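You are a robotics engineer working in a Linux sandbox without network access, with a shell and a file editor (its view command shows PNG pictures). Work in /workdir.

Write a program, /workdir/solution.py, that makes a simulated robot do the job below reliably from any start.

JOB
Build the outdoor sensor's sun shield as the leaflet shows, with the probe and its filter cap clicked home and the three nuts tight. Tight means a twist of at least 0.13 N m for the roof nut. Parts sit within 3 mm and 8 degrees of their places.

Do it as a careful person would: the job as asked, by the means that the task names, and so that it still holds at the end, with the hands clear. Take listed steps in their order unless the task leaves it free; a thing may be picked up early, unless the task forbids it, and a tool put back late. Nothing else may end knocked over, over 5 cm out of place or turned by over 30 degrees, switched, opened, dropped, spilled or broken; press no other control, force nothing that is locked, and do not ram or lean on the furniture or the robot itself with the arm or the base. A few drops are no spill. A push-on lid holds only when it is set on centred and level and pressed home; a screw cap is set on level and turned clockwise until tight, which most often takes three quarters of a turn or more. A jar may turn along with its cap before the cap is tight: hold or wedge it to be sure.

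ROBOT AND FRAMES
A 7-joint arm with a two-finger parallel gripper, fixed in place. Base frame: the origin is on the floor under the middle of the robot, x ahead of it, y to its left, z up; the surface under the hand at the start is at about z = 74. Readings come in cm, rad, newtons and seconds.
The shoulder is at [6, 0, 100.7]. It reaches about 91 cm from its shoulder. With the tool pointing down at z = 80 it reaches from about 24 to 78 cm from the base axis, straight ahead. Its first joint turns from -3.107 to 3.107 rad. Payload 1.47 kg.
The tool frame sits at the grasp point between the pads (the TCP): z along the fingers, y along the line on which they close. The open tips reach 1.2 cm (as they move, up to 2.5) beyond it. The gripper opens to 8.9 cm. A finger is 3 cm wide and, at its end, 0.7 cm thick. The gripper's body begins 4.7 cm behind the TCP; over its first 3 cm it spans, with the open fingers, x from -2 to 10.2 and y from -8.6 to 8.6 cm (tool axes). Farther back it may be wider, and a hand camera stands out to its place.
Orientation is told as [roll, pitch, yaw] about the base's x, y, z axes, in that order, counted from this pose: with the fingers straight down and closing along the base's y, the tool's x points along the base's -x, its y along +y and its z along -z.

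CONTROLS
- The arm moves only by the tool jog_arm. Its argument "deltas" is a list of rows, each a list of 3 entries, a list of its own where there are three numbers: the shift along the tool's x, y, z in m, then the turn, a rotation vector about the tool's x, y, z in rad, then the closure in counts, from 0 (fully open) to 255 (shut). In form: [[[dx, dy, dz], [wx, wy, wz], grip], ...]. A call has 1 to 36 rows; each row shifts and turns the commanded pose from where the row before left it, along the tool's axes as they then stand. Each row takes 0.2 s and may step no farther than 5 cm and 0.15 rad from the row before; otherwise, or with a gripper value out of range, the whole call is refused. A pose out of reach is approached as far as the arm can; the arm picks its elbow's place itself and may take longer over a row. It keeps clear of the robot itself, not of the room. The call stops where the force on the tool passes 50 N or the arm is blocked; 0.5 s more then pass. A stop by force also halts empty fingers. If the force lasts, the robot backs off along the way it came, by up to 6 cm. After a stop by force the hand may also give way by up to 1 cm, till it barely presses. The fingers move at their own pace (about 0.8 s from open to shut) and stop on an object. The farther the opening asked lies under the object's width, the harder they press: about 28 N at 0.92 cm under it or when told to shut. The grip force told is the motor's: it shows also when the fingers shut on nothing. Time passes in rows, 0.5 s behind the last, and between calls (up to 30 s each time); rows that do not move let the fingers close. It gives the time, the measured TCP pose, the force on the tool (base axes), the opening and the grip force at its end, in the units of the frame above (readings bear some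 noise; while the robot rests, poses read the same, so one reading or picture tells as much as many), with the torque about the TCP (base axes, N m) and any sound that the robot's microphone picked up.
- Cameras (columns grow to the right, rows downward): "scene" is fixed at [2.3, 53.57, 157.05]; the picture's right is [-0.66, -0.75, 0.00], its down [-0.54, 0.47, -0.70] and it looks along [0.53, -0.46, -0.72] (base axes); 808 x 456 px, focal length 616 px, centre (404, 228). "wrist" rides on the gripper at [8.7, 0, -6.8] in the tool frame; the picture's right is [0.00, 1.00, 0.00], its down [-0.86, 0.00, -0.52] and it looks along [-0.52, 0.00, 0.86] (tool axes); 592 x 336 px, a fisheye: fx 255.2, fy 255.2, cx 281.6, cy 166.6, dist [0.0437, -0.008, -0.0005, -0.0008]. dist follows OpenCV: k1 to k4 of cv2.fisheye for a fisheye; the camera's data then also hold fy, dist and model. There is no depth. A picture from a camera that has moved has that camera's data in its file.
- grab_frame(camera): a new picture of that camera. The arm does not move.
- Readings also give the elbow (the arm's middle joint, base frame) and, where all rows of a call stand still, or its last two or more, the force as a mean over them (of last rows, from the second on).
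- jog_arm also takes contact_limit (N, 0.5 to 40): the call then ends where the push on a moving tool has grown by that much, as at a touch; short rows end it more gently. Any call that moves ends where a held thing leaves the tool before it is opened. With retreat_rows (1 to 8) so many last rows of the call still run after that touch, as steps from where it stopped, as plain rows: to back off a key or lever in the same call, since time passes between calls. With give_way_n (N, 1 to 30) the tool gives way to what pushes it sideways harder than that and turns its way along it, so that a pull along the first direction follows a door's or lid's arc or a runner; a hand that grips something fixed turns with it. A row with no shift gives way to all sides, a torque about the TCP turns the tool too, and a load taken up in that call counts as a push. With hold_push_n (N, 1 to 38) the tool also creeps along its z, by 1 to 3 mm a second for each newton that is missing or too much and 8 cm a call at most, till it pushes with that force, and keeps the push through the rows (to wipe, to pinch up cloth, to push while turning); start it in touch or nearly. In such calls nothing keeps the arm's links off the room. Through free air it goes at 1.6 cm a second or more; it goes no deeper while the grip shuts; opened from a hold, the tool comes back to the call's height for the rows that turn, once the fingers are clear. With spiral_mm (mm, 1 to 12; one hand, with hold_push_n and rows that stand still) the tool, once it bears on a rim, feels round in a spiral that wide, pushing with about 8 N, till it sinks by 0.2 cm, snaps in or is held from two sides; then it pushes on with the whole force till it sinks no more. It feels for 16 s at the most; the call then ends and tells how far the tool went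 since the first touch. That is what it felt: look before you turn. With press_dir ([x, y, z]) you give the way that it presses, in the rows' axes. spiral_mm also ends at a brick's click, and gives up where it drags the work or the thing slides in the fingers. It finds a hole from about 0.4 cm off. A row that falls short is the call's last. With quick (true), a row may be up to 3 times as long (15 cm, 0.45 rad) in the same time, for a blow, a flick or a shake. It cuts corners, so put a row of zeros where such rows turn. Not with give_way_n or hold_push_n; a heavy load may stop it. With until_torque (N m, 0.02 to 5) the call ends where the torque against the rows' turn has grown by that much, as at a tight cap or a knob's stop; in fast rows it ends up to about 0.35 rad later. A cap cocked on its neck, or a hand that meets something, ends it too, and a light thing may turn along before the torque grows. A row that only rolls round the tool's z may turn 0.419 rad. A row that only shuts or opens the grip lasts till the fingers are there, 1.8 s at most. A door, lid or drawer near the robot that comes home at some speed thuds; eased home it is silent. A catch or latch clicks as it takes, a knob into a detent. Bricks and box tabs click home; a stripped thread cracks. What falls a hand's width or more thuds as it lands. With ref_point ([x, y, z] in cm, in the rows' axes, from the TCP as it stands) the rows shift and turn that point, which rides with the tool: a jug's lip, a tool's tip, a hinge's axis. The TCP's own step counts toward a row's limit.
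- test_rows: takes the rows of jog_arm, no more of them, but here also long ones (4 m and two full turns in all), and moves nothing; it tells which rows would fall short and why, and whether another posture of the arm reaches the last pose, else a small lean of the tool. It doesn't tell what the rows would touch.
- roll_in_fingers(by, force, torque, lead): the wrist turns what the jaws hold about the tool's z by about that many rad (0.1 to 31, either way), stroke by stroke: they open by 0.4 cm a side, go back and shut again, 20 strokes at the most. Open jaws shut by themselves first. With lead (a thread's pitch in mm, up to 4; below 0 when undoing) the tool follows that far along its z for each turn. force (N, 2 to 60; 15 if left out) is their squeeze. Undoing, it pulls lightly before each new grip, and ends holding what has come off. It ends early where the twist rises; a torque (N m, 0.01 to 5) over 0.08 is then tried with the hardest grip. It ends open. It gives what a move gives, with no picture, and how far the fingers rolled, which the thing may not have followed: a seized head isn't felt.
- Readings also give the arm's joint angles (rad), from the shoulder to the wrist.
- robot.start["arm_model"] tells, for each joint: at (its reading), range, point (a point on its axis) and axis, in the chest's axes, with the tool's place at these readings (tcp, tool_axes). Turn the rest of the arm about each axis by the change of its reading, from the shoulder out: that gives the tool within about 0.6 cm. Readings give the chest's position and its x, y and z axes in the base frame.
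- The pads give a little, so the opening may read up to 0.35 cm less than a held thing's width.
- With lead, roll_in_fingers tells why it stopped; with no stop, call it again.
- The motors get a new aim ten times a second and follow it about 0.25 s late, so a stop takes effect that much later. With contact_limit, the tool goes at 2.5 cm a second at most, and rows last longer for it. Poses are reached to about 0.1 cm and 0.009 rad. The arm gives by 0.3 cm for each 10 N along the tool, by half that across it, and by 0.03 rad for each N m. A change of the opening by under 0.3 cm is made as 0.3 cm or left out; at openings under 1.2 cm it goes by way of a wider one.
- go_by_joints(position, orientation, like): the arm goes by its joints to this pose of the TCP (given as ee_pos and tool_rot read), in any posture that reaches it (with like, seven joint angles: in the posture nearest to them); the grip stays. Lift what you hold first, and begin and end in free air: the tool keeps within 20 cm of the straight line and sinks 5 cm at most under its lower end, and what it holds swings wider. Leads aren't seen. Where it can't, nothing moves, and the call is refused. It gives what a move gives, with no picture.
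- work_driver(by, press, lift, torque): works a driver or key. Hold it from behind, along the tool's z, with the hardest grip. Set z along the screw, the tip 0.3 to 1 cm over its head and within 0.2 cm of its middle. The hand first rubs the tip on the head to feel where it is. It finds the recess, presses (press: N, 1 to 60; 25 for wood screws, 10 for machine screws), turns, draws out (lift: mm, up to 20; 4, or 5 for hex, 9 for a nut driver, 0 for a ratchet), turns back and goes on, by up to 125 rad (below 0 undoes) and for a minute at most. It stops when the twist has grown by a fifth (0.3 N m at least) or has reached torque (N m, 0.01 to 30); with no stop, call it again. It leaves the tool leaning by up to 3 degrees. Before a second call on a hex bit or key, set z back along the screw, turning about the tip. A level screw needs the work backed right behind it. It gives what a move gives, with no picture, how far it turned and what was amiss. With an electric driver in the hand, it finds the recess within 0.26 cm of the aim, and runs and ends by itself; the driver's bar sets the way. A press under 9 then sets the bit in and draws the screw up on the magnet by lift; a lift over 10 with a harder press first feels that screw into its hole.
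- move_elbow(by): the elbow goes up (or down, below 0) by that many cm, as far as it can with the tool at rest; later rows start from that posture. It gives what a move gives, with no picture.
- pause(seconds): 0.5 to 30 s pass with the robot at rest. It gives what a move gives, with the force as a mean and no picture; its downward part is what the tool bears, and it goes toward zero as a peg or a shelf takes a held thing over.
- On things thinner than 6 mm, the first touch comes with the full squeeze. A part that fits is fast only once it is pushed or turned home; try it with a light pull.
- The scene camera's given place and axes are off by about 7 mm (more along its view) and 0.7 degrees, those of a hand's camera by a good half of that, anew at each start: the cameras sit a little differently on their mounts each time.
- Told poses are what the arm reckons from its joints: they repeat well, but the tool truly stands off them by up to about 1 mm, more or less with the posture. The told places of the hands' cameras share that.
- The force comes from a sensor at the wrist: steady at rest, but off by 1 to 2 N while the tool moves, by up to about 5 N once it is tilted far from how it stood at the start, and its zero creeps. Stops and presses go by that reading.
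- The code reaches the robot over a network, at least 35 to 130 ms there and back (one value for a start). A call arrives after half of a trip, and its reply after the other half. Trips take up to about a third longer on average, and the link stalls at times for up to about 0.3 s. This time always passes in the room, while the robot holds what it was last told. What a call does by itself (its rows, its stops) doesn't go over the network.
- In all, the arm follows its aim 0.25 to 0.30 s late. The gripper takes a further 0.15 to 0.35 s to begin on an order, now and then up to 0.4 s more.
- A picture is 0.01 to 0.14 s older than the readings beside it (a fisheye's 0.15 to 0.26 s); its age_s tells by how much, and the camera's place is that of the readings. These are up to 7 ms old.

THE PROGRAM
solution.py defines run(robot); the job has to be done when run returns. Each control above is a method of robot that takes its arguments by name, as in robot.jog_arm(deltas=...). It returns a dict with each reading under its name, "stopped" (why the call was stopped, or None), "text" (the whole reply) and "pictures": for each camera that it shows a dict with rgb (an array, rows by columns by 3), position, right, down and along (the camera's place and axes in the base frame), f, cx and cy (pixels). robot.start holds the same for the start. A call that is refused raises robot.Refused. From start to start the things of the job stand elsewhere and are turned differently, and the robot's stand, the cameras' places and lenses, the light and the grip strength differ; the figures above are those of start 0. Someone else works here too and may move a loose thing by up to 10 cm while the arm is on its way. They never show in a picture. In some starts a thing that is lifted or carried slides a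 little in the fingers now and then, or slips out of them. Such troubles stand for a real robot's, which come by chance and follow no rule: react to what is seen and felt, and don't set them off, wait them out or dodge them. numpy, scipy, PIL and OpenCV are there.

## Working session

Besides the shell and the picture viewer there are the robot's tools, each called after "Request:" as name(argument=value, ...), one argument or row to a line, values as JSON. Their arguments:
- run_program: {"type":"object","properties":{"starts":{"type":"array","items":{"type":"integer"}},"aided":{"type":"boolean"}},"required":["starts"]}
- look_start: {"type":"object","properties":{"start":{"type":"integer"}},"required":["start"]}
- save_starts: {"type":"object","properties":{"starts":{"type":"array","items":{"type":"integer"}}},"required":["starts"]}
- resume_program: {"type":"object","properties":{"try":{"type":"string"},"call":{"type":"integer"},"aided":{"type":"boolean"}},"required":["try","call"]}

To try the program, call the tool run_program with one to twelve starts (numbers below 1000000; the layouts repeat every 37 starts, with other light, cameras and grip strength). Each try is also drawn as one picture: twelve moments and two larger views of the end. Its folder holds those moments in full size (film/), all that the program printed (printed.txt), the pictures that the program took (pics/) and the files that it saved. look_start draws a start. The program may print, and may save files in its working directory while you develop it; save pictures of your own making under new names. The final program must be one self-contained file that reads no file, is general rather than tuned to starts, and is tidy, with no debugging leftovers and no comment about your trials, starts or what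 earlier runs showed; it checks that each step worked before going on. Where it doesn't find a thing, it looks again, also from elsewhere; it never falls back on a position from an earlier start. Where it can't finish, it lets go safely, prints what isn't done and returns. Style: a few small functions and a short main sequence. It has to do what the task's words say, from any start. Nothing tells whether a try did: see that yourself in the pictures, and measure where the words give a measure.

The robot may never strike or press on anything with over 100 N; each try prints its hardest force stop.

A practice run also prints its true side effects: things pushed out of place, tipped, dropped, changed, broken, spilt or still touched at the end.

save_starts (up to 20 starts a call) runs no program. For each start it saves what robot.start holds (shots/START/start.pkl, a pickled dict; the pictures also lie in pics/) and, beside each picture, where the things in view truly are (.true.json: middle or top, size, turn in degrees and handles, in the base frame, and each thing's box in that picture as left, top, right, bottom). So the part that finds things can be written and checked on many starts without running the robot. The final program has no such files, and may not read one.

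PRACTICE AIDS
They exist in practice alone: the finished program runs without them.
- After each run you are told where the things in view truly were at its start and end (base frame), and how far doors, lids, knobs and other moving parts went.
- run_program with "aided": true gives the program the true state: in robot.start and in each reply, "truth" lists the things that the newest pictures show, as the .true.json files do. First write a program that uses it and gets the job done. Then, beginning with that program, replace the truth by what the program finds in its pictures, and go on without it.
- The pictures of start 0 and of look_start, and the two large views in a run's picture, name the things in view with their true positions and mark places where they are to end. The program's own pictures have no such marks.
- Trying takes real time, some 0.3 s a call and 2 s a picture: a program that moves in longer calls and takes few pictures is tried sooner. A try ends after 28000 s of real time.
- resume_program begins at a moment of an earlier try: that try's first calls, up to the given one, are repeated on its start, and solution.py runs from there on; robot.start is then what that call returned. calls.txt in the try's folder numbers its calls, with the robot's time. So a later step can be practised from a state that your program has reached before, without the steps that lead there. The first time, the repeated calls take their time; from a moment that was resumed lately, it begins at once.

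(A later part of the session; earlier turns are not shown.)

```bash
cd /workdir; cat src/c_find.py src/d_arm.py
```

```text
# ---------------------------------------------------------------- finding things

def play(across, up, tilt, yaw):
    """Spreads of a pose for fit(): cm across and up, degrees of tilt and yaw."""
    return np.array([across, across, up, tilt * DEG, tilt * DEG, yaw * DEG]) + 1e-5


def level_grid(centre, span, cell):
    steps = np.arange(-round(span / cell), round(span / cell) + 1) * cell
    return centre + np.stack(np.meshgrid(steps, steps, [0.0]), -1)[:, :, 0]


def circle(radius, height, count=24):
    return radius * toward(np.linspace(0, 2 * np.pi, count, endpoint=False)) + (0, 0, height)


def apart(first, second):
    return norm(np.subtract(first, second)[..., :2], axis=-1)


def paint(mask, outlines):
    for outline in outlines:
        cv2.fillConvexPoly(mask, cv2.convexHull(np.int32(np.round(outline * 8))), 1, shift=3)
    return mask


def slices(thing, shrink=0.0):
    """The thing as convex slices, each given by the points of its two circles."""
    for piece in thing.pieces:
        heights = np.clip(piece.heights, piece.heights[0] + shrink, piece.heights[-1] - shrink)
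        circles = [carry(thing.pose, piece.at + circle(*place)) for place in zip(piece.radii - shrink, heights)]
        yield from (np.vstack(circles[k:k + 2]) for k in np.flatnonzero(np.diff(heights)))


def open_pixels(view, things):
    """1 where the picture shows neither these things, nor the fingers, nor the lens's rim."""
    outlines = [view.project(points) for thing in things for points in slices(thing)]
    mask = paint(np.zeros(view.rgb.shape[:2], np.uint8), outlines)
    if view.tool is not None:
        for low, high in hand_boxes(view.opening)[:-2]:
            paint(mask, [view.project(carry(view.tool, list(itertools.product(*np.linspace(low, high, 4).T))))])
        mask[norm(np.indices(mask.shape)[::-1].T - view.centre, axis=-1).T > 280] = 1
    mask[[0, -1]] = mask[:, [0, -1]] = 1
    return np.float32(1 - cv2.dilate(mask, np.ones((5, 5))))


@functools.lru_cache(8)
def tints(view):
    """Per pixel, from -1 (no) to 1 (yes): whether it is board green, orange or ochre, black, or blue."""
    red, green, blue = np.moveaxis(cv2.GaussianBlur(view.rgb, (0, 0), 0.7), -1, 0)
    greenness, warmth = (green - red) / (green + red + 10), (red - blue) / (red + blue + 20)
    blueness = np.minimum((blue - green) / (blue + green + 20) - 0.14, greenness) / 0.06
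    board = np.minimum((greenness - 0.13) / 0.05, -blueness)
    shade = green / np.median(green[board > 1]) if np.any(board > 1) else green / 90
    black = np.min([np.maximum(-board, (0.3 - shade) / 0.1), (1 - shade) / 0.15, (0.15 - warmth) / 0.08], 0)
    signs = dict(board=board, warm=(warmth - 0.22) / 0.1, black=np.maximum(black, blueness), blue=blueness)
    return {name: np.clip(sign, -1, 1) for name, sign in signs.items()}


def filling(view, part):
    """How well the picture shows a small part's colour where the part is expected, from -1 to 1."""
    mask = paint(np.zeros(view.rgb.shape[:2], np.float32), map(view.project, slices(part, 0.1))) * open_pixels(view, [])
    return np.sum(mask * tints(view)['warm' if part.kind in ('cap', 'sleeve') else 'black']) / (mask.sum() + 1)


def laid_flat(views, images, grid):
    return [sample(image, view.project(grid)) for view, image in zip(views, images)]


def shade_of(view, thing, radius, height):
    return np.median(sample(view.rgb, view.project(carry(thing.pose, circle(radius, height))))[..., 0])


def nearest_view(views, point):
    return max(views, key=lambda view: view.sees(point + 4 * toward(THIRDS)).sum() - norm(view.eye - point) / 100)


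def find_board(views, around):
    """The green board's frame, x pointing away from the robot, and its half sizes."""
    grid = level_grid((*around[:2], BOARD), 66, 0.15)
    votes = sum(sample(tints(view)['board'] * open_pixels(view, []), view.project(grid))
                / norm(grid - view.eye, axis=-1) ** 4 for view in views)
    green = cv2.morphologyEx(np.uint8(votes > 0), cv2.MORPH_OPEN, np.ones((9, 9)))
    count, labels, stats, _ = cv2.connectedComponentsWithStats(cv2.dilate(green, np.ones((15, 15))))
    if count < 2 or stats[1:, 4].max() < 25000:
        return None
    cells = grid[(labels == 1 + stats[1:, 4].argmax()) & (green > 0), :2]
    corners = cv2.boxPoints(cv2.minAreaRect(np.float32(cells)))
    depth, length = sorted([corners[1] - corners[0], corners[2] - corners[1]], key=norm)
    centre = corners.mean(0)
    frame = pose((*centre, BOARD), (0, 0, bearing(depth * np.sign(depth @ centre))))
    return frame, np.array([norm(depth), norm(length)]) / 2 + 0.15


def find_circles(views, radius, centre, span, hidden=()):
    """(strength, middle) of the level circles of this radius around the centre, at its height."""
    cell, best = 0.25, 0
    grid, offsets = level_grid(centre, span + radius, cell), level_grid(0, radius + 1, cell)
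    band = np.exp(-((norm(offsets, axis=-1) - radius) / 0.25) ** 2)
    double = 2 * np.arctan2(offsets[..., 1], offsets[..., 0])
    for view in views:
        flat, seen = laid_flat([view] * 2, (view.rgb, open_pixels(view, hidden)), grid)
        slopes = (cv2.Scharr(flat, -1, 1, 0) + 1j * cv2.Scharr(flat, -1, 0, 1)) / 32
        edges = (slopes ** 2).sum(-1) / ((np.abs(slopes) ** 2).sum(-1) + 12 ** 2) * seen
        best = np.maximum(best, (cv2.filter2D(edges.real, -1, band * np.cos(double))
                                 + cv2.filter2D(edges.imag, -1, band * np.sin(double))) / band.sum())
    peaks = (best > 0.3) & (best == cv2.dilate(best, np.ones((21, 21)))) & (apart(grid, centre) < span)
    return sorted(zip(best[peaks], grid[peaks]), key=lambda found: -found[0])


def find_turn(views, thing, blockers=None):
    """The turn about its axis that brings a disc's holes, or the foot's rods, onto those in the pictures."""
    options = [Thing(thing.kind, thing.pose @ spin(angle)) for angle in np.arange(-60, 60, 2) * DEG]
    best = max(options, key=lambda option: agreement(views, option, blockers, option.pieces[1:]))
    return best.pose @ inv(thing.pose)


def find_discs(views, centre, span, bench):
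    """The loose rings, the shut louvre and the roof around the centre."""
    found, discs = [], []
    for kind in ('ring', 'roof'):
        circles = find_circles(views, SHAPES[kind][0].radii[0], (*centre[:2], BOARD + 0.2), span, bench.built)
        found += [(strength, middle, kind) for strength, middle in circles if bench.beyond(middle) < 1]
    for _, middle, kind in sorted(found, key=lambda option: -option[0]):
        disc, view = Thing(kind, pose((*middle[:2], BOARD))), nearest_view(views, middle)
        if any(apart(other.middle, middle) < 4 for other in discs + bench.built):
            continue
        if kind == 'ring' and shade_of(view, disc, 1.2, 2.4) > 0.75 * shade_of(view, disc, 4.6, 1.0):
            disc = Thing('shut louvre', disc.pose)
        fit([view], [([disc], play(0.5, 0.02, 3, 0))], bench.built, (4, 3, 2))
        disc.pose = find_turn([view], disc) @ disc.pose
        fit([view], [([disc], play(0.2, 0.02, 3, 5))], bench.built, (2, 1.5))
        if agreement([view], disc, bench.built) > 0.3:
            discs.append(disc)
    return discs


def find_foot(views, built, span):
    """Moves the foot, with all that is built on it, to where the pictures show it; tells whether they do."""
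    foot, top = built[0], [thing for thing in built if thing.kind in DISCS][-1]
    radius, height = (4.59, 1.78) if top is foot else (top.pieces[0].radii[0], 0.2)
    for _, middle in find_circles(views, radius, carry(top.pose, (0, 0, height)), span)[:3]:
        moved = Thing(top.kind, pose((*(middle - top.pose[:3, 3])[:2], 0)) @ top.pose)
        moved.pieces = moved.pieces[:1]
        fit(views, [([moved], play(0.5, 0, 0, 0))], (), (5, 4, 3, 2))
        shown, moved.pieces = agreement(views, moved, []), top.pieces
        motion = find_turn(views, moved) @ moved.pose @ inv(top.pose)
        stack = [Thing(thing.kind, motion @ thing.pose) for thing in built]
        if shown > 0.25 and (top is foot or agreement(views, stack[0], stack) > 0.25):
            move(built, motion)
            return True
    return False


def resting(kind, place, tilt, heading=0.0):
    """A small part at rest with its middle over the place: upright (tilt 0), lying, or upside down."""
    part = Thing(kind, pose(place, (0, 0, heading)) @ pose(turn=(0, tilt, 0)) @ pose(-SHAPES[kind][0].middle))
    part.pose = raised(part.pose, part.radius if part.lying else part.height / 2)
    if kind == 'probe' and not part.lying:
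        part.pose, part.pieces = raised(part.pose, 0.2), part.pieces + SHAPES['holder']
    return part


def best_match(views, signs, options, spot):
    """Shifts each option over the flattened pictures; gives the one that best fills its tint, and how well."""
    cell, best = 0.1, (0, 0, None)
    span, leeway = (7, 3) if options[0].kind == 'probe' else (3.5, 1.2)
    sheets, shifts = laid_flat(views, signs, level_grid(spot, span + leeway, cell)), level_grid(0, leeway, cell)
    for thing in options:
        scores, area, parts = 0, 1, list(slices(thing, 0.08))
        for view, sheet in zip(views, sheets):
            shadows = [view.eye + (points - view.eye) * (spot[2] - view.eye[2]) / (points[:, 2:] - view.eye[2])
                       for points in parts]
            mask = paint(np.zeros((2 * round(span / cell) + 1,) * 2, np.float32),
                         [(shadow - spot + span)[:, :2] / cell for shadow in shadows])
            scores = scores + cv2.matchTemplate(sheet, mask, cv2.TM_CCORR)
            area = area + cv2.matchTemplate(np.abs(sheet), mask, cv2.TM_CCORR)
        top = np.unravel_index(scores.argmax(), scores.shape)
        if scores[top] > best[0]:
            best, thing.pose = (scores[top], scores[top] / area[top], thing), pose(shifts[top]) @ thing.pose
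    return best[2], best[1]


def kinds_at(view, tint, spot):
    """The kinds of small part that the colours around the spot allow."""
    pixels = view.project(level_grid(spot, 1.0 if tint == 'warm' else 5.5, 0.1))
    if tint == 'black':
        near_blue = np.sum(sample(tints(view)['blue'], pixels) > 0) > 20
        return ['probe'] * int(near_blue) + ['nut', 'peg']
    weights = np.maximum(sample(tints(view)['warm'], pixels).ravel(), 1e-6)
    red, green, blue = np.average(sample(view.rgb, pixels).reshape(-1, 3), 0, weights)
    return ['sleeve' if red - green > 0.52 * (red - blue) else 'cap']


def attitudes(kind):
    """The (tilt, heading) pairs in which a small part can rest and look different."""
    turn = {'peg': 0, 'cap': 180, 'sleeve': 180}.get(kind, 360)
    return [(0, 0)] + [(np.pi / 2, heading * DEG) for heading in range(0, turn, 15)] + [(np.pi, 0)] * (kind == 'nut')


def find_small(views, centre, span, bench, known):
    """The probe, the cap, the sleeves, the nuts and empty pegs around the centre."""
    grid, things = level_grid((*centre[:2], BOARD + 0.3), span, 0.2), []
    inside = (apart(grid, centre) < span) & (bench.beyond(grid) < 0)
    for tint in ('warm', 'black'):
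        hidden = bench.built + (known + things) * (tint == 'black')
        signs = [tints(view)[tint] * open_pixels(view, hidden) for view in views]
        votes = cv2.GaussianBlur(sum(laid_flat(views, signs, grid)), (0, 0), 1.5) * inside
        for _ in range(16):
            if votes.max() < 0.3:
                break
            spot = grid[np.unravel_index(votes.argmax(), votes.shape)]
            votes[apart(grid, spot) < 1] = 0
            floors = set(bench.surface(level_grid(spot, 1.2, 1.2)).ravel())
            options = [resting(kind, (*spot[:2], floor), *attitude) for floor in floors
                       for kind in kinds_at(nearest_view(views, spot), tint, spot) for attitude in attitudes(kind)]
            thing, fill = best_match(views, signs, options, spot)
            if fill > 0.4:
                things.append(thing)
                signs = [sign * open_pixels(view, [thing]) for view, sign in zip(views, signs)]
                votes = np.minimum(votes, cv2.GaussianBlur(sum(laid_flat(views, signs, grid)), (0, 0), 1.5))
    return things


def find_mouth(view, cap):
    """Makes the cap's mouth its lower end, if the picture looks at one of its ends."""
    facing = unit(view.eye - cap.middle) @ cap.axis
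    end = cap.height * (facing > 0)
    if abs(facing) > 0.65 and view.sees(carry(cap.pose, circle(0.3, end)), owner=cap).all():
        hollow = shade_of(view, cap, 0.2, end) < 0.6 * shade_of(view, cap, 0.67, end)
        note('mouth', facing, shade_of(view, cap, 0.2, end), shade_of(view, cap, 0.67, end))
        cap.pose, cap.either_way = cap.reversed().pose if hollow == (facing > 0) else cap.pose, False


# ---------------------------------------------------------------- the arm

def hand(heading, lean=0.0):
    """The tool's attitude: fingers down, camera toward heading; lean lifts the camera's side."""
    return spin(heading) @ pose(turn=(0, -lean, 0)) @ np.diag([1.0, -1, -1, 1])


def heading_of(tool):
    return bearing(tool[:3, 1]) + np.pi / 2


class Arm:
    """The robot's controls in terms of poses.

    aim is the commanded pose and pose the measured one; held is the part in the fingers, with
    its pose in the tool frame.
    """

    def __init__(self, robot):
        self.robot, self.mount, self.closure, self.held, self.clicks = robot, np.zeros(6), 0, None, 0
        model, chest = robot.start['arm_model'], robot.start['chest position']
        self.zero, self.limits = np.array(model['at']), np.array(model['range']) + (0.12, -0.12)
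        self.points, self.axes = np.add(model['point'], chest), unit(np.array(model['axis']))
        self.end = pose(np.add(model['tcp'], chest))
        self.end[:3, :3] = Rotation.from_matrix(np.transpose(model['tool_axes'])).as_matrix()
        self.read(robot.start)

    def read(self, reply, aim=None):
        """Takes in a reply and tells whether the call ran to its end."""
        self.reply, self.joints, self.opening = reply, np.array(reply['joint angles']), reply['width']
        self.force, self.clicks = np.array(reply['ft_force']), self.clicks + ('snap' in str(reply.get('heard')))
        self.pose = pose(reply['ee_pos'], Rotation.from_euler('xyz', reply['tool_rot']).as_rotvec()) @ hand(np.pi)
        whole = not reply['stopped'] and not any(name.startswith('out of reach') for name in reply)
        self.aim = aim if whole and aim is not None else self.pose
        if self.held and self.opening < 0.4:
            self.held = None
            raise Retry('it slipped out of the fingers')
        return whole

    def chain(self, joints):
        """The tool's pose and each joint's point and axis at these joint angles."""
        frame, points, axes = np.eye(4), [], []
        for point, axis, angle in zip(self.points, self.axes, joints - self.zero):
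            points.append(carry(frame, point)), axes.append(frame[:3, :3] @ axis)
            step = pose(point, axis * angle)
            step[:3, 3] -= step[:3, :3] @ point
            frame = frame @ step
        return frame @ self.end, np.array(points), np.array(axes)

    def solve(self, goal, seed=None):
        """Joint angles for the goal with the elbow up and the wrist as straight as may be, or None."""
        if norm(goal[:3, 3] - 24.7 * goal[:3, 2] - self.points[1]) > 73:
            return None
        swing = bearing(goal[:3, 3] - 20 * goal[:3, 2] - self.points[0])
        seeds = [(swing, 0.2, 0, 1.9, twist, 0.8, 0) for twist in (0, 1.5, -1.5)] if seed is None else [seed]
        for joints in map(np.array, seeds):
            for count in range(45):
                tool, points, axes = self.chain(joints)
                error = np.r_[(goal - tool)[:3, 3] / 30, turn_of(goal @ inv(tool))]
                slopes = np.vstack([np.cross(axes, tool[:3, 3] - points).T / 30, axes.T])
                undo = slopes.T @ inv(slopes @ slopes.T + 1e-3 * np.eye(6))
                ease = -joints * (0, 0, 0.3, 0, 0.1, 0, 0) * (count < 30 and seed is None)
                step = undo @ error + (np.eye(7) - undo @ slopes) @ ease
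                joints = joints + step / max(1, np.abs(step).max() / 0.5)
                joints[:6] = np.clip(joints[:6], *self.limits[:6].T)
                if np.abs(step).max() < 1e-3:
                    break
            joints[6] = wrap(joints[6])
            if norm(error) < 3e-3 and abs(joints[6]) < self.limits[6, 1]:
                return joints
        return None

    def swing(self, goal, joints):
        angles = Rotation.from_rotvec(turn_of(goal @ hand(np.pi).T)).as_euler('xyz')
        try:
            reply = self.robot.go_by_joints(position=goal[:3, 3].tolist(), orientation=angles.tolist(),
                                            like=joints.tolist())
        except self.robot.Refused:
            return False
        return self.read(reply, goal)

    def slide(self, goal, step=2.0, **stops):
        """Moves the tool along a straight line, step cm a row, and tells whether it got there."""
        start = self.aim
        shift, turn = (goal - start)[:3, 3], turn_of(inv(start) @ goal)
        count = int(max(norm(shift) / step, norm(turn) / 0.14)) + 1
        path = [pose(shift * share) @ start @ pose(turn=turn * share) for share in np.linspace(0, 1, count + 1)]
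        rows = [[(frame[:3, :3].T @ shift / count / 100).tolist(), (turn / count).tolist(), self.closure]
                for frame in path[:-1]]
        return all(self.read(self.robot.jog_arm(deltas=rows[k:k + 36], **stops), path[min(k + 36, count)])
                   for k in range(0, count, 36))

    def rise(self, by, step=2.0, **stops):
        return self.slide(raised(self.aim, by), step, **stops)

    def creep(self, goal):
        """Comes down on the goal in short moves, each making good what the one before fell short."""
        for left in (0.5, 0.2, 0, 0, 0):
            if left or apart(goal[:3, 3], self.pose[:3, 3]) > 0.025 or abs(goal[2, 3] - self.pose[2, 3]) > 0.1:
                if not self.slide(raised(goal, left) @ inv(self.pose) @ self.aim, 0.3, contact_limit=5):
                    break
        return norm((goal - self.pose)[:3, 3]) < 0.3

    def press(self, force, depth):
        """Presses down harder and harder, up to the force and the depth; tells whether something clicked."""
        rest, clicks, floor = self.force[2], self.clicks, self.pose[2, 3] - depth
        while self.clicks == clicks and self.force[2] - rest < force and self.pose[2, 3] > floor:
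            if not self.rise(-0.25, 0.1):
                break
        self.ease(rest)
        return self.clicks > clicks

    def ease(self, rest):
        """Moves up or down until the upward force on the tool is about back at rest."""
        for _ in range(4):
            if abs(self.force[2] - rest) > 2:
                self.rise((self.force[2] - rest) / 28, 0.3)

    def grip(self, opening):
        self.closure, self.held = int(np.clip(round(255 * (1 - opening / 8.89)), 0, 255)), None
        self.rise(0)

    def look(self):
        picture = self.robot.grab_frame(camera='wrist')['pictures']['wrist']
        return View(picture, self.mount, self.pose, self.opening)
```

```bash
cd /workdir; cat src/e_bench.py src/f_grasp.py
```

```text
# ---------------------------------------------------------------- the bench and the ways over it

class Bench:
    """What is known of the table: the board, the loose parts, the pegs and the holder that are fixed to it,
    the foot with what is built on it, and the tool poses at which a grasp failed."""

    def __init__(self, frame, half):
        self.frame, self.half = frame, half
        self.loose, self.fixed, self.built, self.failed = [], [], [], []

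    @property
    def things(self):
        return self.loose + self.fixed + self.built

    def surface(self, points):
        return np.where(np.all(np.abs(carry(inv(self.frame), points)[..., :2]) < self.half, -1), BOARD, TABLE)

    def beyond(self, points):
        """How far the points lie outside the work area: the board and the table beside and before it."""
        x, y, _ = np.moveaxis(carry(inv(self.frame), points), -1, 0)
        return np.max([x - self.half[0] + 0.5, np.abs(y) - self.half[1] - 4, -x - self.half[0] - 20], 0)

    def headroom(self, points):
        """The least height of the points over the ground, which is taken to rise behind and beside the board."""
        x, y, _ = carry(inv(self.frame), points).T
        bank = np.maximum(1.8 * (x - self.half[0] - 2), np.minimum(2 * (np.abs(y) - self.half[1] - 4), 13))
        return np.min(points[:, 2] - np.maximum(self.surface(points), TABLE + bank))

    def rim_near(self, point):
        near = np.clip(carry(inv(self.frame), point)[:2] + np.arange(-6, 6, 0.3)[:, None], -self.half, self.half)
        sides = [np.where(np.arange(2) == k, side * self.half, near) for k in range(2) for side in (-1, 1)]
        return carry(self.frame, np.pad(np.vstack(sides), ((0, 0), (0, 1)), constant_values=-0.1))

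    def gaps(self, tool, opening, held=None, skip=None):
        """The room that the hand, with a held part, has to the ground, to the board's rim and to things."""
        boxes = hand_boxes(opening)
        corners = carry(tool, [corner for box in boxes for corner in itertools.product(*box.T)])
        corners[32:, 2] -= 0.7
        rooms = [self.headroom(np.vstack([corners, carry(tool, held.skin())]) if held else corners)]
        skins = [thing.skin() for thing in self.things if thing is not skip and apart(thing.middle, tool[:3, 3]) < 28]
        for points in (self.rim_near(tool[:3, 3]), np.vstack(skins + [np.zeros((1, 3))])):
            local = carry(inv(tool), points)[:, None]
            rooms.append(norm(np.maximum(np.maximum(boxes[:, 0] - local, local - boxes[:, 1]), 0), axis=-1).min())
            if held:
                solid = Piece([(held.radius, 0), (held.radius, held.height)])
                rooms[-1] = min(rooms[-1], solid.gap(carry(inv(tool @ held.pose), points)).min())
        return rooms

    def crowding(self, tool, opening, skip=None):
        """A cost that grows as the hand comes near things; infinite where it would touch."""
        ground, rim, things = self.gaps(tool, opening, skip=skip)
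        return 0.15 / rim + 0.6 / things if ground > 0.08 and rim > 0.15 and things > 0.2 else np.inf

    def wrist_is_clear(self, points):
        """Whether the wrist, given the joints' points, keeps off the table and the things on it."""
        links = np.linspace(points[3], points[4], 6)[3:]
        skins = np.vstack([thing.skin() for thing in self.things] + [np.zeros((1, 3))])
        return links[:, 2].min() > BOARD + 5.5 and norm(skins[:, None] - links, axis=-1).min() > 6

    def hides(self, point, eye):
        """Whether the foot, with what is built on it, stands between the point and the eye."""
        sight = np.linspace(point, eye, 30)
        return any(np.any((apart(sight, foot.middle) < 6.5) & (sight[:, 2] < BOARD + ROD_TOP))
                   for foot in self.built[:1] if apart(point, foot.middle) > 6)

    def free_spots(self, near, radius):
        """Places on the board, within easy reach, that have room for a part of this radius; the best first."""
        spots = carry(self.frame, level_grid(0, 40, 2)).reshape(-1, 3)
        spots = spots[np.all(np.abs(carry(inv(self.frame), spots)[:, :2]) < self.half - max(radius, 4.5) - 1, -1)]
        room = np.min([apart(spots, thing.middle) - thing.radius - 3 * (thing.kind == 'foot')
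                       for thing in self.things], 0) - radius
        cost = apart(spots, near) / 12 - np.minimum(room, 3 if radius > 3 else 7) + np.maximum(apart(spots, 0) - 66, 0)
        cost[room < 0.8] = np.inf
        while cost.min() < np.inf:
            yield spots[cost.argmin()]
            cost[apart(spots, spots[cost.argmin()]) < 6] = np.inf

    def take_stock(self, views, centre, span):
        """Replaces what was known around the centre by what the views show there."""
        seen = [thing for thing in self.loose if apart(thing.middle, centre) < span - 1
                and any(view.sees(thing.middle[None], self.built)[0] for view in views)]
        kept = [thing for thing in self.loose if thing not in seen]
        found = find_discs(views, centre, span, self)
        found += find_small(views, centre, span, self, kept + self.fixed + found)
        self.loose = found + [thing for thing in kept
                              if all(apart(thing.middle, new.middle) > max(thing.radius, new.radius) for new in found)]


class Pilot:
    """Brings the hand over the bench without touching anything."""

    def __init__(self, arm, bench):
        self.arm, self.bench = arm, bench

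    def reachable(self, options):
        """Yields, cheapest first, those (cost, tool pose, ...) options that the arm can take up and leave upward."""
        for option in sorted((option for option in options if option[0] < np.inf), key=lambda option: option[0]):
            joints = self.arm.solve(option[1])
            if (joints is not None and self.bench.wrist_is_clear(self.arm.chain(joints)[1])
                    and self.arm.solve(raised(option[1], 4), joints) is not None):
                yield option

    def room(self, tool):
        return min(self.bench.gaps(tool, self.arm.opening, self.arm.held))

    def swing_is_clear(self, start, end):
        chains = map(self.arm.chain, np.linspace(start, end, 3 + int(np.abs(end - start).max() / 0.06)))
        return all(self.room(tool) > 1.5 and self.bench.wrist_is_clear(points) for tool, points, _ in chains)

    def travel(self, goal):
        """Rises as far as is needed, swings over by the joints and comes down to the goal."""
        arm, joints, heights = self.arm, self.arm.solve(goal), (0, 3, 6, 10, 15, 21)
        if joints is None:
            return False
        starts = {lift: arm.solve(raised(arm.aim, lift), arm.joints) for lift in heights
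                  if self.room(raised(arm.aim, lift)) > 1.5}
        ends = {drop: arm.solve(raised(goal, drop), joints) for drop in heights if self.room(raised(goal, drop)) > 1.5}
        for lift, drop in sorted(itertools.product(starts, ends), key=lambda pair: sum(pair) + max(pair)):
            if starts[lift] is not None and ends[drop] is not None and self.swing_is_clear(starts[lift], ends[drop]):
                return ((not lift or arm.rise(lift)) and arm.swing(raised(goal, drop), ends[drop])
                        and (not drop or arm.slide(goal, contact_limit=8)))
        return False

    def view_of(self, point, distance, heading, unlike=None):
        """Looks at the point from about this heading; from another side than the unlike view, if given."""
        options = []
        for turn, lean, far in itertools.product(np.arange(-150, 181, 30) * DEG, (0, 20, 40, 55), (1, 1.3, 1.7)):
            attitude = hand(heading + turn, lean * DEG)
            eye = point - carry(attitude, (-0.36, 0, 0.933)) * distance * far
            tool = pose(eye) @ attitude @ pose((-8.7, 0, 6.8))
            alike = 0 if unlike is None else max(0, 0.6 - norm(unit(eye - point) - unit(unlike.eye - point)))
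            options.append((abs(turn) / 3 + lean / 40 + 2 * far + 2 * self.bench.hides(point, eye) + 5 * alike, tool))
        clear = (tool for _, tool in self.reachable(options) if self.room(tool) > 2)
        if not any(map(self.travel, itertools.islice(clear, 4))):
            raise GiveUp('the arm finds no place to look from')
        return self.arm.look()


# ---------------------------------------------------------------- ways to hold a part

Grasp = collections.namedtuple('Grasp', 'cost tool opening width detours')
HEADINGS = np.arange(0, 360, 15) * DEG
LAYING = ((0, 0), (0, 1.1), (0, -1.1), (15, -0.6), (30, -0.3), (45, 0), (58, 0.2))


def pinch(point, heading, lean, along, down, width):
    """The tool pose whose lowest pad corner lies along toward the heading and down below the point."""
    corner = np.array([-1.5 * np.sign(lean), 0, tip_reach(width)])
    return pose(point + along * toward(heading) - (0, 0, down)) @ hand(heading, lean * DEG) @ pose(-corner)


def disc_holds(disc):
    """Louvres by the collar, with the fingers clear of the holes, and the roof by its knob."""
    piece = disc.pieces[0]
    point, width = np.array([0, 0, piece.heights[-2] + 0.13]), 2 * piece.radii[-1]
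    for heading in THIRDS + 60 * DEG:
        yield disc.pose @ pinch(point, heading, 0, 0 if disc.kind == 'roof' else -0.8, 0, width), width, 0
    outward = bearing(disc.middle) - bearing(disc.pose[:3, 0])
    for turn, lean in itertools.product((0, -20, 20, -45, 45), (15, 25, 35, 45, 55)):
        along = np.tan(lean * DEG) * 0.3 - 0.3 / np.tan(lean * DEG)
        tool = pinch(point, outward + turn * DEG, lean, max(along, -0.6), 0, width)
        yield disc.pose @ tool, width, 1 + lean / 100 + abs(turn) / 300


def lying_holds(part):
    """Leaning toward the part's top, so that a quarter turn sets it upright; else from above, to lay it anew."""
    width, down, top = 2 * part.radius, part.radius - 0.15, bearing(part.axis)
    point = carry(part.pose, (0, 0, {'nut': 1.65, 'probe': 3.9}.get(part.kind, part.height / 2)))
    for heading in (top, top + np.pi)[:1 + part.either_way]:
        if part.kind == 'nut':
            yield pinch(point, heading, -30, 1.12, down, width), width, 1
        else:
            yield pinch(point, heading, -30, 0.58 * down, down, width), width, 0
    for heading, (lean, along) in itertools.product((top, top + np.pi), LAYING):
        detours = 2 + lean / 200 + abs(along) / 20
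        yield pinch(point, heading, lean, along, down, width), width, detours
        yield pinch(part.middle, heading + np.pi / 2, lean, along, down, part.height), part.height, detours + 0.2


def standing_holds(part):
    """From above, except what goes between the rods or has to be turned over: that from the side."""
    width, top, upright = 2 * part.radius, part.middle + (0, 0, part.height / 2), part.axis[2] > 0
    for heading in HEADINGS:
        if part.kind == 'probe':
            yield pinch(top, heading, 60, -0.55, 4.1, width), width, 0
            continue
        if part.kind == 'sleeve' or part.kind == 'nut' and upright:
            depths = (1.1, 0.6) if part.kind == 'sleeve' else (0.75,)
            for lean, aside, down in itertools.product((0, -12, -24), (0, 0.8, -0.8), depths):
                tool = pose(top - (0, 0, down)) @ hand(heading, lean * DEG) @ pose((aside, 0, -tip_reach(width)))
                yield tool, width, abs(lean) / 200 + abs(aside) / 15 + 0.2 * (depths[0] - down)
            continue
        yield pinch(top, heading, 0, 0, 0.75, width), width, 3
        if not upright:
            yield pinch(top, heading, 65, -0.1, part.height - 0.15, width), width, 2
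        elif part.kind == 'cap':
            yield pinch(top, heading, 60, -0.55, part.height - 0.15, width), width, 0


def grasps(bench, part):
    """The ways to take the part. detours counts how often it has to be put down before it can be fitted."""
    holds = disc_holds if part.kind in DISCS else lying_holds if part.lying else standing_holds
    for (tool, width, detours), spare in itertools.product(holds(part), (1.6, 0.7)):
        awkward = abs(wrap(heading_of(tool) - bearing(part.middle))) / 10 + 0.3 / spare
        failures = sum(norm((tool - failed)[:3] * (3, 3, 3, 1)) < 3 for failed in bench.failed)
        cost = 3 * detours + 2 * failures + awkward + bench.crowding(tool, width + spare, part)
        yield Grasp(cost, tool, width + spare, width, int(detours))


def upright_lean(held):
    """The lean of the hand at which the held part stands upright."""
    return np.arctan2(held.axis[0], -held.axis[2])


def as_gripped(part, tool):
    """The part in the tool frame, once the pads have centred and squared it."""
    held = Thing(part.kind, inv(tool) @ part.pose)
    if part.either_way and held.axis[2] > 0:
        held = held.reversed()
    if part.kind not in DISCS and abs(held.axis[1]) < 0.7:
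        held.pose = pose(held.middle) @ inv(hand(0, upright_lean(held))) @ pose(-held.pieces[0].middle)
    held.pose[1, 3] -= held.middle[1]
    return held


def settings(held, spot):
    """(cost, tool pose, the part at rest) for the ways to put the held part down on the spot."""
    across, upright = abs(held.axis[1]) > 0.7, upright_lean(held)
    turns = (0,) if held.kind in DISCS else (90, -90) if held.kind == 'probe' else (0, 90, -90)
    for heading, lean in itertools.product(HEADINGS[::2], [0] if across else wrap(upright + np.array(turns) * DEG)):
        if -37 * DEG < lean < 67 * DEG:
            tool = hand(heading, lean)
            part = Thing(held.kind, tool @ held.pose)
            tool = pose(spot - (*part.middle[:2], part.skin()[:, 2].min() if part.lying else part.pose[2, 3])) @ tool
            pads = carry(tool, [(side, 0, tip_reach(2 * held.radius)) for side in (-1.5, 1.5)])
            fall = max(spot[2] + 0.1 - pads[:, 2].min(), 0)
            if fall < (1.3 if part.lying else 0.15):
                yield fall + abs(lean) / 10, raised(tool, fall), Thing(held.kind, tool @ held.pose)
```

```bash
cd /workdir; cat src/g_job.py
```

```text
# ---------------------------------------------------------------- the job

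SURVEY = ((0, 40, 0), (16, 38, 0), (8, 32, 110), (-8, 32, -110), (-16, 38, 0))
MOUNT_PLAY = np.array([0.4, 0.4, 0.6, 0.008, 0.008, 0.008])
RELEASE = 0.55
FEELING = [(0, 0), (1, 0), (-1, 0), (0, 1), (0, -1), (2, 0), (-2, 0), (1, 1), (-1, -1), (1, -1), (-1, 1)]
ENTERED = {'probe': 0.25, 'cap': 0.5, 'sleeve': 0.6}
LEDGES = {'probe': 5.0, 'cap': 2.2}


class Job:
    def __init__(self, robot):
        self.arm, pictures = Arm(robot), robot.start['pictures']
        views = [View(pictures['scene']), View(pictures['wrist'], self.arm.mount, self.arm.pose, self.arm.opening)]
        board = find_board(views, self.arm.pose[:3, 3])
        if board is None:
            board = find_board([View(robot.grab_frame(camera='scene')['pictures']['scene'])], self.arm.pose[:3, 3])
        if board is None:
            raise GiveUp('the board is not to be seen')
        self.bench = Bench(*board)
        self.pilot, self.origin, self.rounds = Pilot(self.arm, self.bench), None, 0

    @property
    def foot(self):
        return self.bench.built[0]

    def overview(self):
        """Pictures of the whole board, each time from other places, and the foot as they show it."""
        bench = self.bench
        built = bench.built or [Thing('foot', bench.frame.copy())]
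        for _ in range(3):
            shift, self.rounds = (0, -8, 5)[self.rounds % 3], self.rounds + 1
            views = [self.pilot.view_of(carry(bench.frame, (shift, y, 0)), far,
                                        bearing(bench.frame[:3, 0]) + (turn + 4 * shift) * DEG)
                     for y, far, turn in SURVEY]
            if find_foot(views, built, 14 if bench.built else 30):
                bench.built = built
                return views
        raise GiveUp('the foot is not to be seen')

    def take_stock(self):
        self.bench.take_stock(self.overview(), self.bench.frame[:3, 3], 55)

    def get_to_know(self):
        """Finds the foot and the parts, and corrects the camera's mount on them."""
        arm, bench, views = self.arm, self.bench, self.overview()
        discs = find_discs(views, bench.frame[:3, 3], 50, bench)
        groups = [([disc], play(0.5, 0, 0, 3)) for disc in discs + [self.foot] if disc.axis[2] > 0.995]
        fit(views, groups, bench.built, (6, 5, 4, 3, 2, 1.5), MOUNT_PLAY)
        find_foot(views, bench.built, 3)
        fit(views, groups, bench.built, (2, 1.5, 1.5), MOUNT_PLAY)
        note('mount', arm.mount * [1, 1, 1, 100, 100, 100])
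        above = pose((*self.foot.middle[:2], BOARD + ROD_TOP + 4.5))
        around = [arm.look() for turn in (-110, 0, 110) if self.pilot.travel(above @ hand(turn * DEG))]
        if len(around) == 3 and self.see_foot(around[1]):
            fit(around, [([self.foot], play(0.3, 0.02, 0.1, 2))], (), (3, 2, 1.5, 1.5), MOUNT_PLAY / 4)
        bench.frame, bench.half = find_board(views, bench.frame[:3, 3]) or (bench.frame, bench.half)
        bench.take_stock(views, bench.frame[:3, 3], 55)

    def next_of(self, kind, near, handicap=0):
        """The nearest loose part of this kind; one that lies on its side counts as so much farther."""
        return min((thing for thing in self.bench.loose if thing.kind == kind), default=None,
                   key=lambda thing: apart(thing.middle, near) + handicap * thing.lying)

    def find(self, kind):
        """A loose part of this kind, as close pictures show it."""
        bench, pilot = self.bench, self.pilot
        for _ in range(5):
            part = self.next_of(kind, self.arm.pose[:3, 3], 100)
            if part:
                views = [pilot.view_of(part.middle, 22 if kind in DISCS else 19, bearing(part.middle))]
                if kind not in DISCS:
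                    views.append(pilot.view_of(part.middle, 19, heading_of(self.arm.pose), views[0]))
                bench.take_stock(views, part.middle, 11)
                seen = self.next_of(kind, part.middle)
                if seen and apart(seen.middle, part.middle) < 3:
                    self.refit(views, seen)
                    return seen, views
                if seen and apart(seen.middle, part.middle) < 11:
                    continue
            self.take_stock()
        raise GiveUp(f'no {kind} is to be seen')

    def refit(self, views, part):
        """Fits a loose part to the pictures and tells whether the last of them shows it there."""
        spread = play(0.3, 0.05, 2, 5) if part.kind in DISCS else play(0.2, 0.02, 0.1, 5 * part.lying)
        others = [thing for thing in self.bench.things if apart(thing.middle, part.middle) < 14]
        fit(views, [([part], spread)], others, (4, 3, 2, 1.5))
        note('refit', part.kind, part.middle, agreement(views[-1:], part, others), filling(views[-1], part))
        return agreement(views[-1:], part, others) > 0.3 or part.kind not in DISCS and filling(views[-1], part) > 0.25

    def hover(self, kind):
        """Brings the open fingers over a part of this kind; gives the part and the way to take it."""
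        arm, (part, views) = self.arm, self.find(kind)
        for _ in range(4):
            if kind == 'cap':
                find_mouth(views[-1], part)
            grasp = next(self.pilot.reachable(grasps(self.bench, part)), None)
            if grasp is None:
                raise Retry('the fingers cannot get at it')
            note('grasp', grasp.cost, grasp.detours, part.either_way, heading_of(grasp.tool) / DEG)
            if abs(arm.opening - grasp.opening) > 0.3:
                arm.grip(grasp.opening)
            if norm(turn_of(inv(arm.pose) @ grasp.tool)) < 0.2 and apart(arm.pose[:3, 3], grasp.tool[:3, 3]) < 1:
                return part, grasp
            if not self.pilot.travel(raised(grasp.tool, 3.5)):
                raise Retry('there is no way to it')
            views = [arm.look()]
            if not self.refit(views, part):
                raise Retry('it is not where it was')
        raise Retry('it does not keep still')

    def pick(self, kind):
        """Takes a part of this kind; tells whether it is held in the way in which it can be fitted."""
        arm, bench, (part, grasp) = self.arm, self.bench, self.hover(kind)
        down = arm.slide(raised(grasp.tool, 0.9), 0.5, contact_limit=5) and arm.creep(grasp.tool)
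        if down:
            arm.grip(0)
        if not down or abs(arm.opening - grasp.width) > 0.3:
            bench.failed.append(grasp.tool)
            arm.grip(grasp.opening)
            arm.rise(4)
            raise Retry('the fingers did not close on it' if down else 'the fingers met something')
        bench.loose.remove(part)
        if kind in ('probe', 'sleeve') and not part.lying:
            bench.fixed.append(Thing('holder' if kind == 'probe' else 'peg', part.pose))
        arm.held, self.origin = as_gripped(part, arm.pose), part.middle
        arm.rise(1.5, 0.5)
        arm.rise(2.5)
        self.see_held(arm.look())
        return not grasp.detours and arm.held.axis[2] < 0

    def see_held(self, view):
        """Measures how the part sits in the fingers, and gives it as it now is in the base frame."""
        arm, kind = self.arm, self.arm.held.kind
        steady, slid = (Thing(kind, arm.pose @ arm.held.pose) for _ in range(2))
        for part, frame, spread, reaches in (
                (steady, steady.pose, play(0.2, 0.1, 1, 3) if kind in DISCS else play(0.1, 0.02, 0.1, 0), (4, 3)),
                (slid, arm.pose, (0.4, 0.03, 0.4, 0.3 * DEG, 8 * DEG, 5 * DEG * (kind in DISCS) + 1e-3), (12, 9, 6, 4))):
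            axes = np.kron(np.eye(2), frame[:3, :3]) * spread
            fit([view], [([part], axes @ axes.T)], (), reaches + (2, 1.5, 1.5))
        part = slid if agreement([view], slid, []) > agreement([view], steady, []) + 0.15 else steady
        note('held', part is slid, *[w for p in (steady, slid) for w in (agreement([view], p, []), (inv(arm.pose @ arm.held.pose) @ p.pose)[:3, 3], np.arccos(min(1, p.axis @ (arm.pose @ arm.held.pose)[:3, 2])) / DEG)])
        if kind == 'cap':
            find_mouth(view, part)
        arm.held.pose = inv(arm.pose) @ part.pose
        return part

    def put_down(self):
        """Sets the held part on a free spot, so that it is easier to take next."""
        arm, bench, held = self.arm, self.bench, self.arm.held
        options, opening = [], arm.opening + 1.2
        for spot in itertools.islice(bench.free_spots(self.origin, held.radius), 3):
            for cost, tool, part in settings(held, spot):
                options.append((cost + len(options) / 100 + bench.crowding(tool, opening), tool, part))
        ranked = []
        for cost, tool, part in itertools.islice(self.pilot.reachable(options), 14):
            then = next(self.pilot.reachable(grasps(bench, part)), None)
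            ranked.append((cost + (then.cost if then else 99), tool, part))
            if then and not then.detours and not part.lying:
                break
        for _, tool, part in sorted(ranked, key=lambda option: option[0])[:3]:
            if self.pilot.travel(raised(tool, 2)):
                if arm.slide(raised(tool, 0.4), 0.5, contact_limit=4):
                    arm.rise(-0.45, 0.12, contact_limit=3)
                arm.grip(opening)
                arm.rise(3)
                bench.loose.append(part)
                return
        raise GiveUp(f'there is no place to put the {held.kind} down')

    def see_foot(self, view, blockers=()):
        """Measures where the foot stands, and tells whether the picture shows it there."""
        built, before = self.bench.built, self.foot.pose
        move(built, pose((*before[:2, 3], BOARD), (0, 0, bearing(before[:3, 0]))) @ inv(before))
        shown = [Thing(thing.kind, thing.pose) for thing in
                 built[:1] + [thing for thing in built[1:] if thing.kind in DISCS or len(built) < 4][-1:]]
        blockers = [thing for thing in (*built, *blockers) if not any(thing.pose is seen.pose for seen in shown)]
        fit([view], [(shown, play(0.3, 0.06, 0.1, 2))], blockers, (4, 3, 2, 1.5, 1.5))
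        share = agreement([view], shown[0], shown + blockers)
        note('foot', share, shown[0].pose[:3, 3], (shown[0].pose - before)[:3, 3], turn_of(shown[0].pose @ inv(before)) / DEG)
        if share > 0.25:
            move(built, shown[0].pose @ inv(self.foot.pose))
        return share > 0.25

    def over(self, seat, height):
        """The tool pose at which the held part is this high over its seat."""
        return raised(self.foot.pose @ seat, height) @ inv(self.arm.held.pose)

    def sight(self):
        """Measures the held part and the foot in one picture."""
        view = self.arm.look()
        if not self.see_foot(view, [self.see_held(view)]):
            raise Retry('the foot is not where it was')

    def approach(self, seat, entry):
        """Brings the held part over its seat, from the best side; gives the seat turned to suit."""
        arm, bench, kind = self.arm, self.bench, self.arm.held.kind
        lowest, options = 0 if kind in LEDGES else entry - 0.8, []
        probe = bench.built[-1] if kind == 'cap' else None
        for turn in HEADINGS if kind in ('sleeve', 'nut') else THIRDS:
            tool = self.over(seat @ spin(turn), lowest)
            hidden = bench.hides(carry(tool, arm.held.middle), carry(tool, (8.7, 0, -6.8)))
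            awkward = abs(wrap(heading_of(tool) - bearing(self.foot.middle))) / 5
            options.append((bench.crowding(tool, arm.opening, probe) + awkward + hidden, tool, seat @ spin(turn)))
        for cost, _, seat in itertools.islice(self.pilot.reachable(options), 3):
            if self.pilot.travel(self.over(seat, ROD_TOP + 1.2 - seat[2, 3])):
                break
        else:
            raise Retry('it cannot be brought to its place')
        note('place', cost, heading_of(arm.pose) / DEG)
        self.sight()
        if kind in LEDGES:
            if bench.crowding(self.over(seat, 0), arm.opening, probe) == np.inf or arm.held.axis[2] > 0:
                raise Retry('it sits askew in the fingers')
            arm.slide(self.over(seat, ROD_TOP + 0.8 - seat[2, 3]), 0.5)
            if not arm.slide(self.over(seat, entry + 1.2), contact_limit=5):
                raise Retry('the fingers met the rods')
            self.sight()
        return seat

    def thread_on(self, seat, entry):
        """Lowers the held part until it has entered, feeling around where it bears on a rim."""
        arm, kind, hint = self.arm, self.arm.held.kind, np.zeros(3)
        spots = [carry(spin(heading_of(arm.pose)), (*spot, 0)) * (0.15 if kind in LEDGES else 0.09) for spot in FEELING]
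        for count in range(11):
            if count % 5 == 4:
                self.sight()
            arm.creep(pose(hint + spots[0]) @ self.over(seat, entry + 0.3))
            rest = arm.force
            free = arm.rise(-1.0, 0.12, contact_limit=7 if kind in LEDGES else 3)
            depth, push = self.over(seat, entry)[2, 3] - arm.pose[2, 3], (arm.force - rest) * (1, 1, 0)
            note('feel', free, (arm.pose - self.over(seat, entry))[:3, 3], arm.force - rest)
            if self.has_caught() if kind == 'nut' else free or depth > ENTERED.get(kind, np.inf):
                return
            arm.slide(self.over(seat, entry + 0.9), 0.3, contact_limit=6)
            if norm(push) > 2:
                hint = hint + 0.07 * unit(push)
            elif len(spots) > 1:
                spots.pop(0)
        raise Retry('it does not go on')

    def has_caught(self):
        """Gives the nut the start of a turn and pulls lightly, twice; tells whether the thread holds it."""
        arm = self.arm
        axis = pose((arm.pose @ arm.held.pose)[:3, 3])
        arm.slide(axis @ spin(-0.5) @ inv(axis) @ arm.aim)
        return not any(arm.rise(0.6, 0.06, contact_limit=3) for _ in range(2))

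    def let_go(self, seat):
        part = Thing(self.arm.held.kind, self.foot.pose @ seat)
        self.arm.grip(self.arm.opening + RELEASE)
        self.bench.built.append(part)
        return part

    def click_home(self, seat, clicks):
        """Presses the probe or the cap home: in the fingers, and if that is not enough, on its ledge."""
        arm = self.arm
        if arm.clicks == clicks:
            arm.press(20, arm.pose[2, 3] - self.over(seat, -0.25)[2, 3])
        note('pressed', arm.clicks - clicks, (arm.pose - self.over(seat, 0))[:3, 3])
        part = self.let_go(seat)
        for _ in range(2):
            if arm.clicks == clicks:
                ledge = pinch(carry(part.pose, (0, 0, LEDGES[part.kind])), heading_of(arm.pose), 60, -0.25, -0.9, 0)
                arm.rise(ledge[2, 3] + 0.7 - arm.pose[2, 3], 0.5)
                arm.creep(ledge)
                arm.grip(0)
                arm.press(43, 1.3)
                note('ledge', arm.clicks - clicks, (arm.pose - ledge)[:3, 3], arm.opening)
                arm.grip(2 * part.radius + RELEASE)
        return arm.clicks > clicks

    def lower(self, seat, entry):
        """Lets the part down along the rods as far as the hand has room, and lets it go."""
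        arm = self.arm
        height = next((height for height in np.arange(0, entry, 0.1)
                       if self.bench.crowding(self.over(seat, height), arm.opening + RELEASE) < np.inf), entry)
        arm.rise(min(self.over(seat, height)[2, 3] - arm.pose[2, 3], 0), 0.4, contact_limit=6)
        self.let_go(seat)
        return True

    def tighten(self, seat):
        arm = self.arm
        top = carry(arm.pose @ arm.held.pose, (0, 0, arm.held.height))
        self.let_go(seat)
        arm.slide(pinch(top, heading_of(arm.pose), 0, 0, 0.75, 2.0), 0.1)
        for _ in range(6):
            arm.read(arm.robot.roll_in_fingers(by=14, force=15, torque=0.17, lead=0.8))
            note('roll', arm.reply['text'][-900:])
            if arm.reply['stopped']:
                break
        return True

    def is_seated(self):
        """Backs off and tells whether the picture shows the last part in its place."""
        built = self.bench.built
        self.arm.rise(6, 1.0, contact_limit=8)
        view = self.arm.look()
        self.see_foot(view)
        seen = Thing(built[-1].kind, built[-1].pose)
        fit([view], [([seen], play(0.03, 0.5, 1, 1))], built[:-1])
        note('placed', seen.kind, agreement([view], seen, built[:-1]), (inv(built[-1].pose) @ seen.pose)[:3, 3])
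        return agreement([view], seen, built[:-1]) > 0.3 and norm(seen.middle - built[-1].middle) < 0.4

    def fit_part(self, kind, seat, entry):
        seat, clicks = self.approach(seat, entry), self.arm.clicks
        self.thread_on(seat, entry)
        if kind in LEDGES:
            fast = self.click_home(seat, clicks)
        else:
            fast = self.tighten(seat) if kind == 'nut' else self.lower(seat, entry)
        if not self.is_seated() and not (fast and kind in ('probe', 'cap', 'nut')):
            self.bench.built.pop()
            raise Retry('it is not in its place')
        if not fast:
            raise GiveUp(f'the {kind} does not go home')

    def build(self, kind, seat, entry):
        unsure = False
        for _ in range(9):
            try:
                if self.arm.held:
                    self.put_down()
                if unsure:
                    self.take_stock()
                unsure = False
                if self.pick(kind):
                    return self.fit_part(kind, seat, entry)
            except Retry as trouble:
                print(f'{kind}: {trouble}; looking again')
                unsure = True
        raise GiveUp(f'the {kind} could not be fitted')

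    def withdraw(self):
        """Puts down what is still in the fingers and takes the hand clear of everything."""
        with contextlib.suppress(Retry, GiveUp, self.arm.robot.Refused):
            if self.arm.held:
                self.put_down()
            self.arm.rise(max(BOARD + ROD_TOP + 10 - self.arm.pose[2, 3], 0), contact_limit=8)


def leaflet():
    """The leaflet's steps: each part, its seat on the foot, and how far over the seat it starts to enter."""
    def on_rods(kind, height, places=((0, 0, 0),)):
        return [(kind, raised(pose(place), height), ROD_TOP - height) for place in places]

    rods = ROD_CIRCLE * toward(THIRDS)
    steps = [('probe', pose((0, 0, 2.0)), 1.0), ('cap', pose((0, 0, 7.0)), 1.2)]
    for level in range(7):
        steps += on_rods('ring' if level < 6 else 'shut louvre', 1.8 + 1.6 * level)
    return steps + on_rods('sleeve', 13.0, rods) + on_rods('roof', 14.0) + on_rods('nut', 15.2, rods)


def run(robot):
    steps, job = leaflet(), None
    try:
        job = Job(robot)
        job.get_to_know()
        while steps:
            job.build(*steps[0])
            steps.pop(0)
        print('The sun shield is built.')
    except (GiveUp, robot.Refused) as trouble:
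        print(f'Stopped, as {trouble}. Not fitted:', ', '.join(kind for kind, _, _ in steps))
    if job:
        job.withdraw()


def note(*words):
    pass
```

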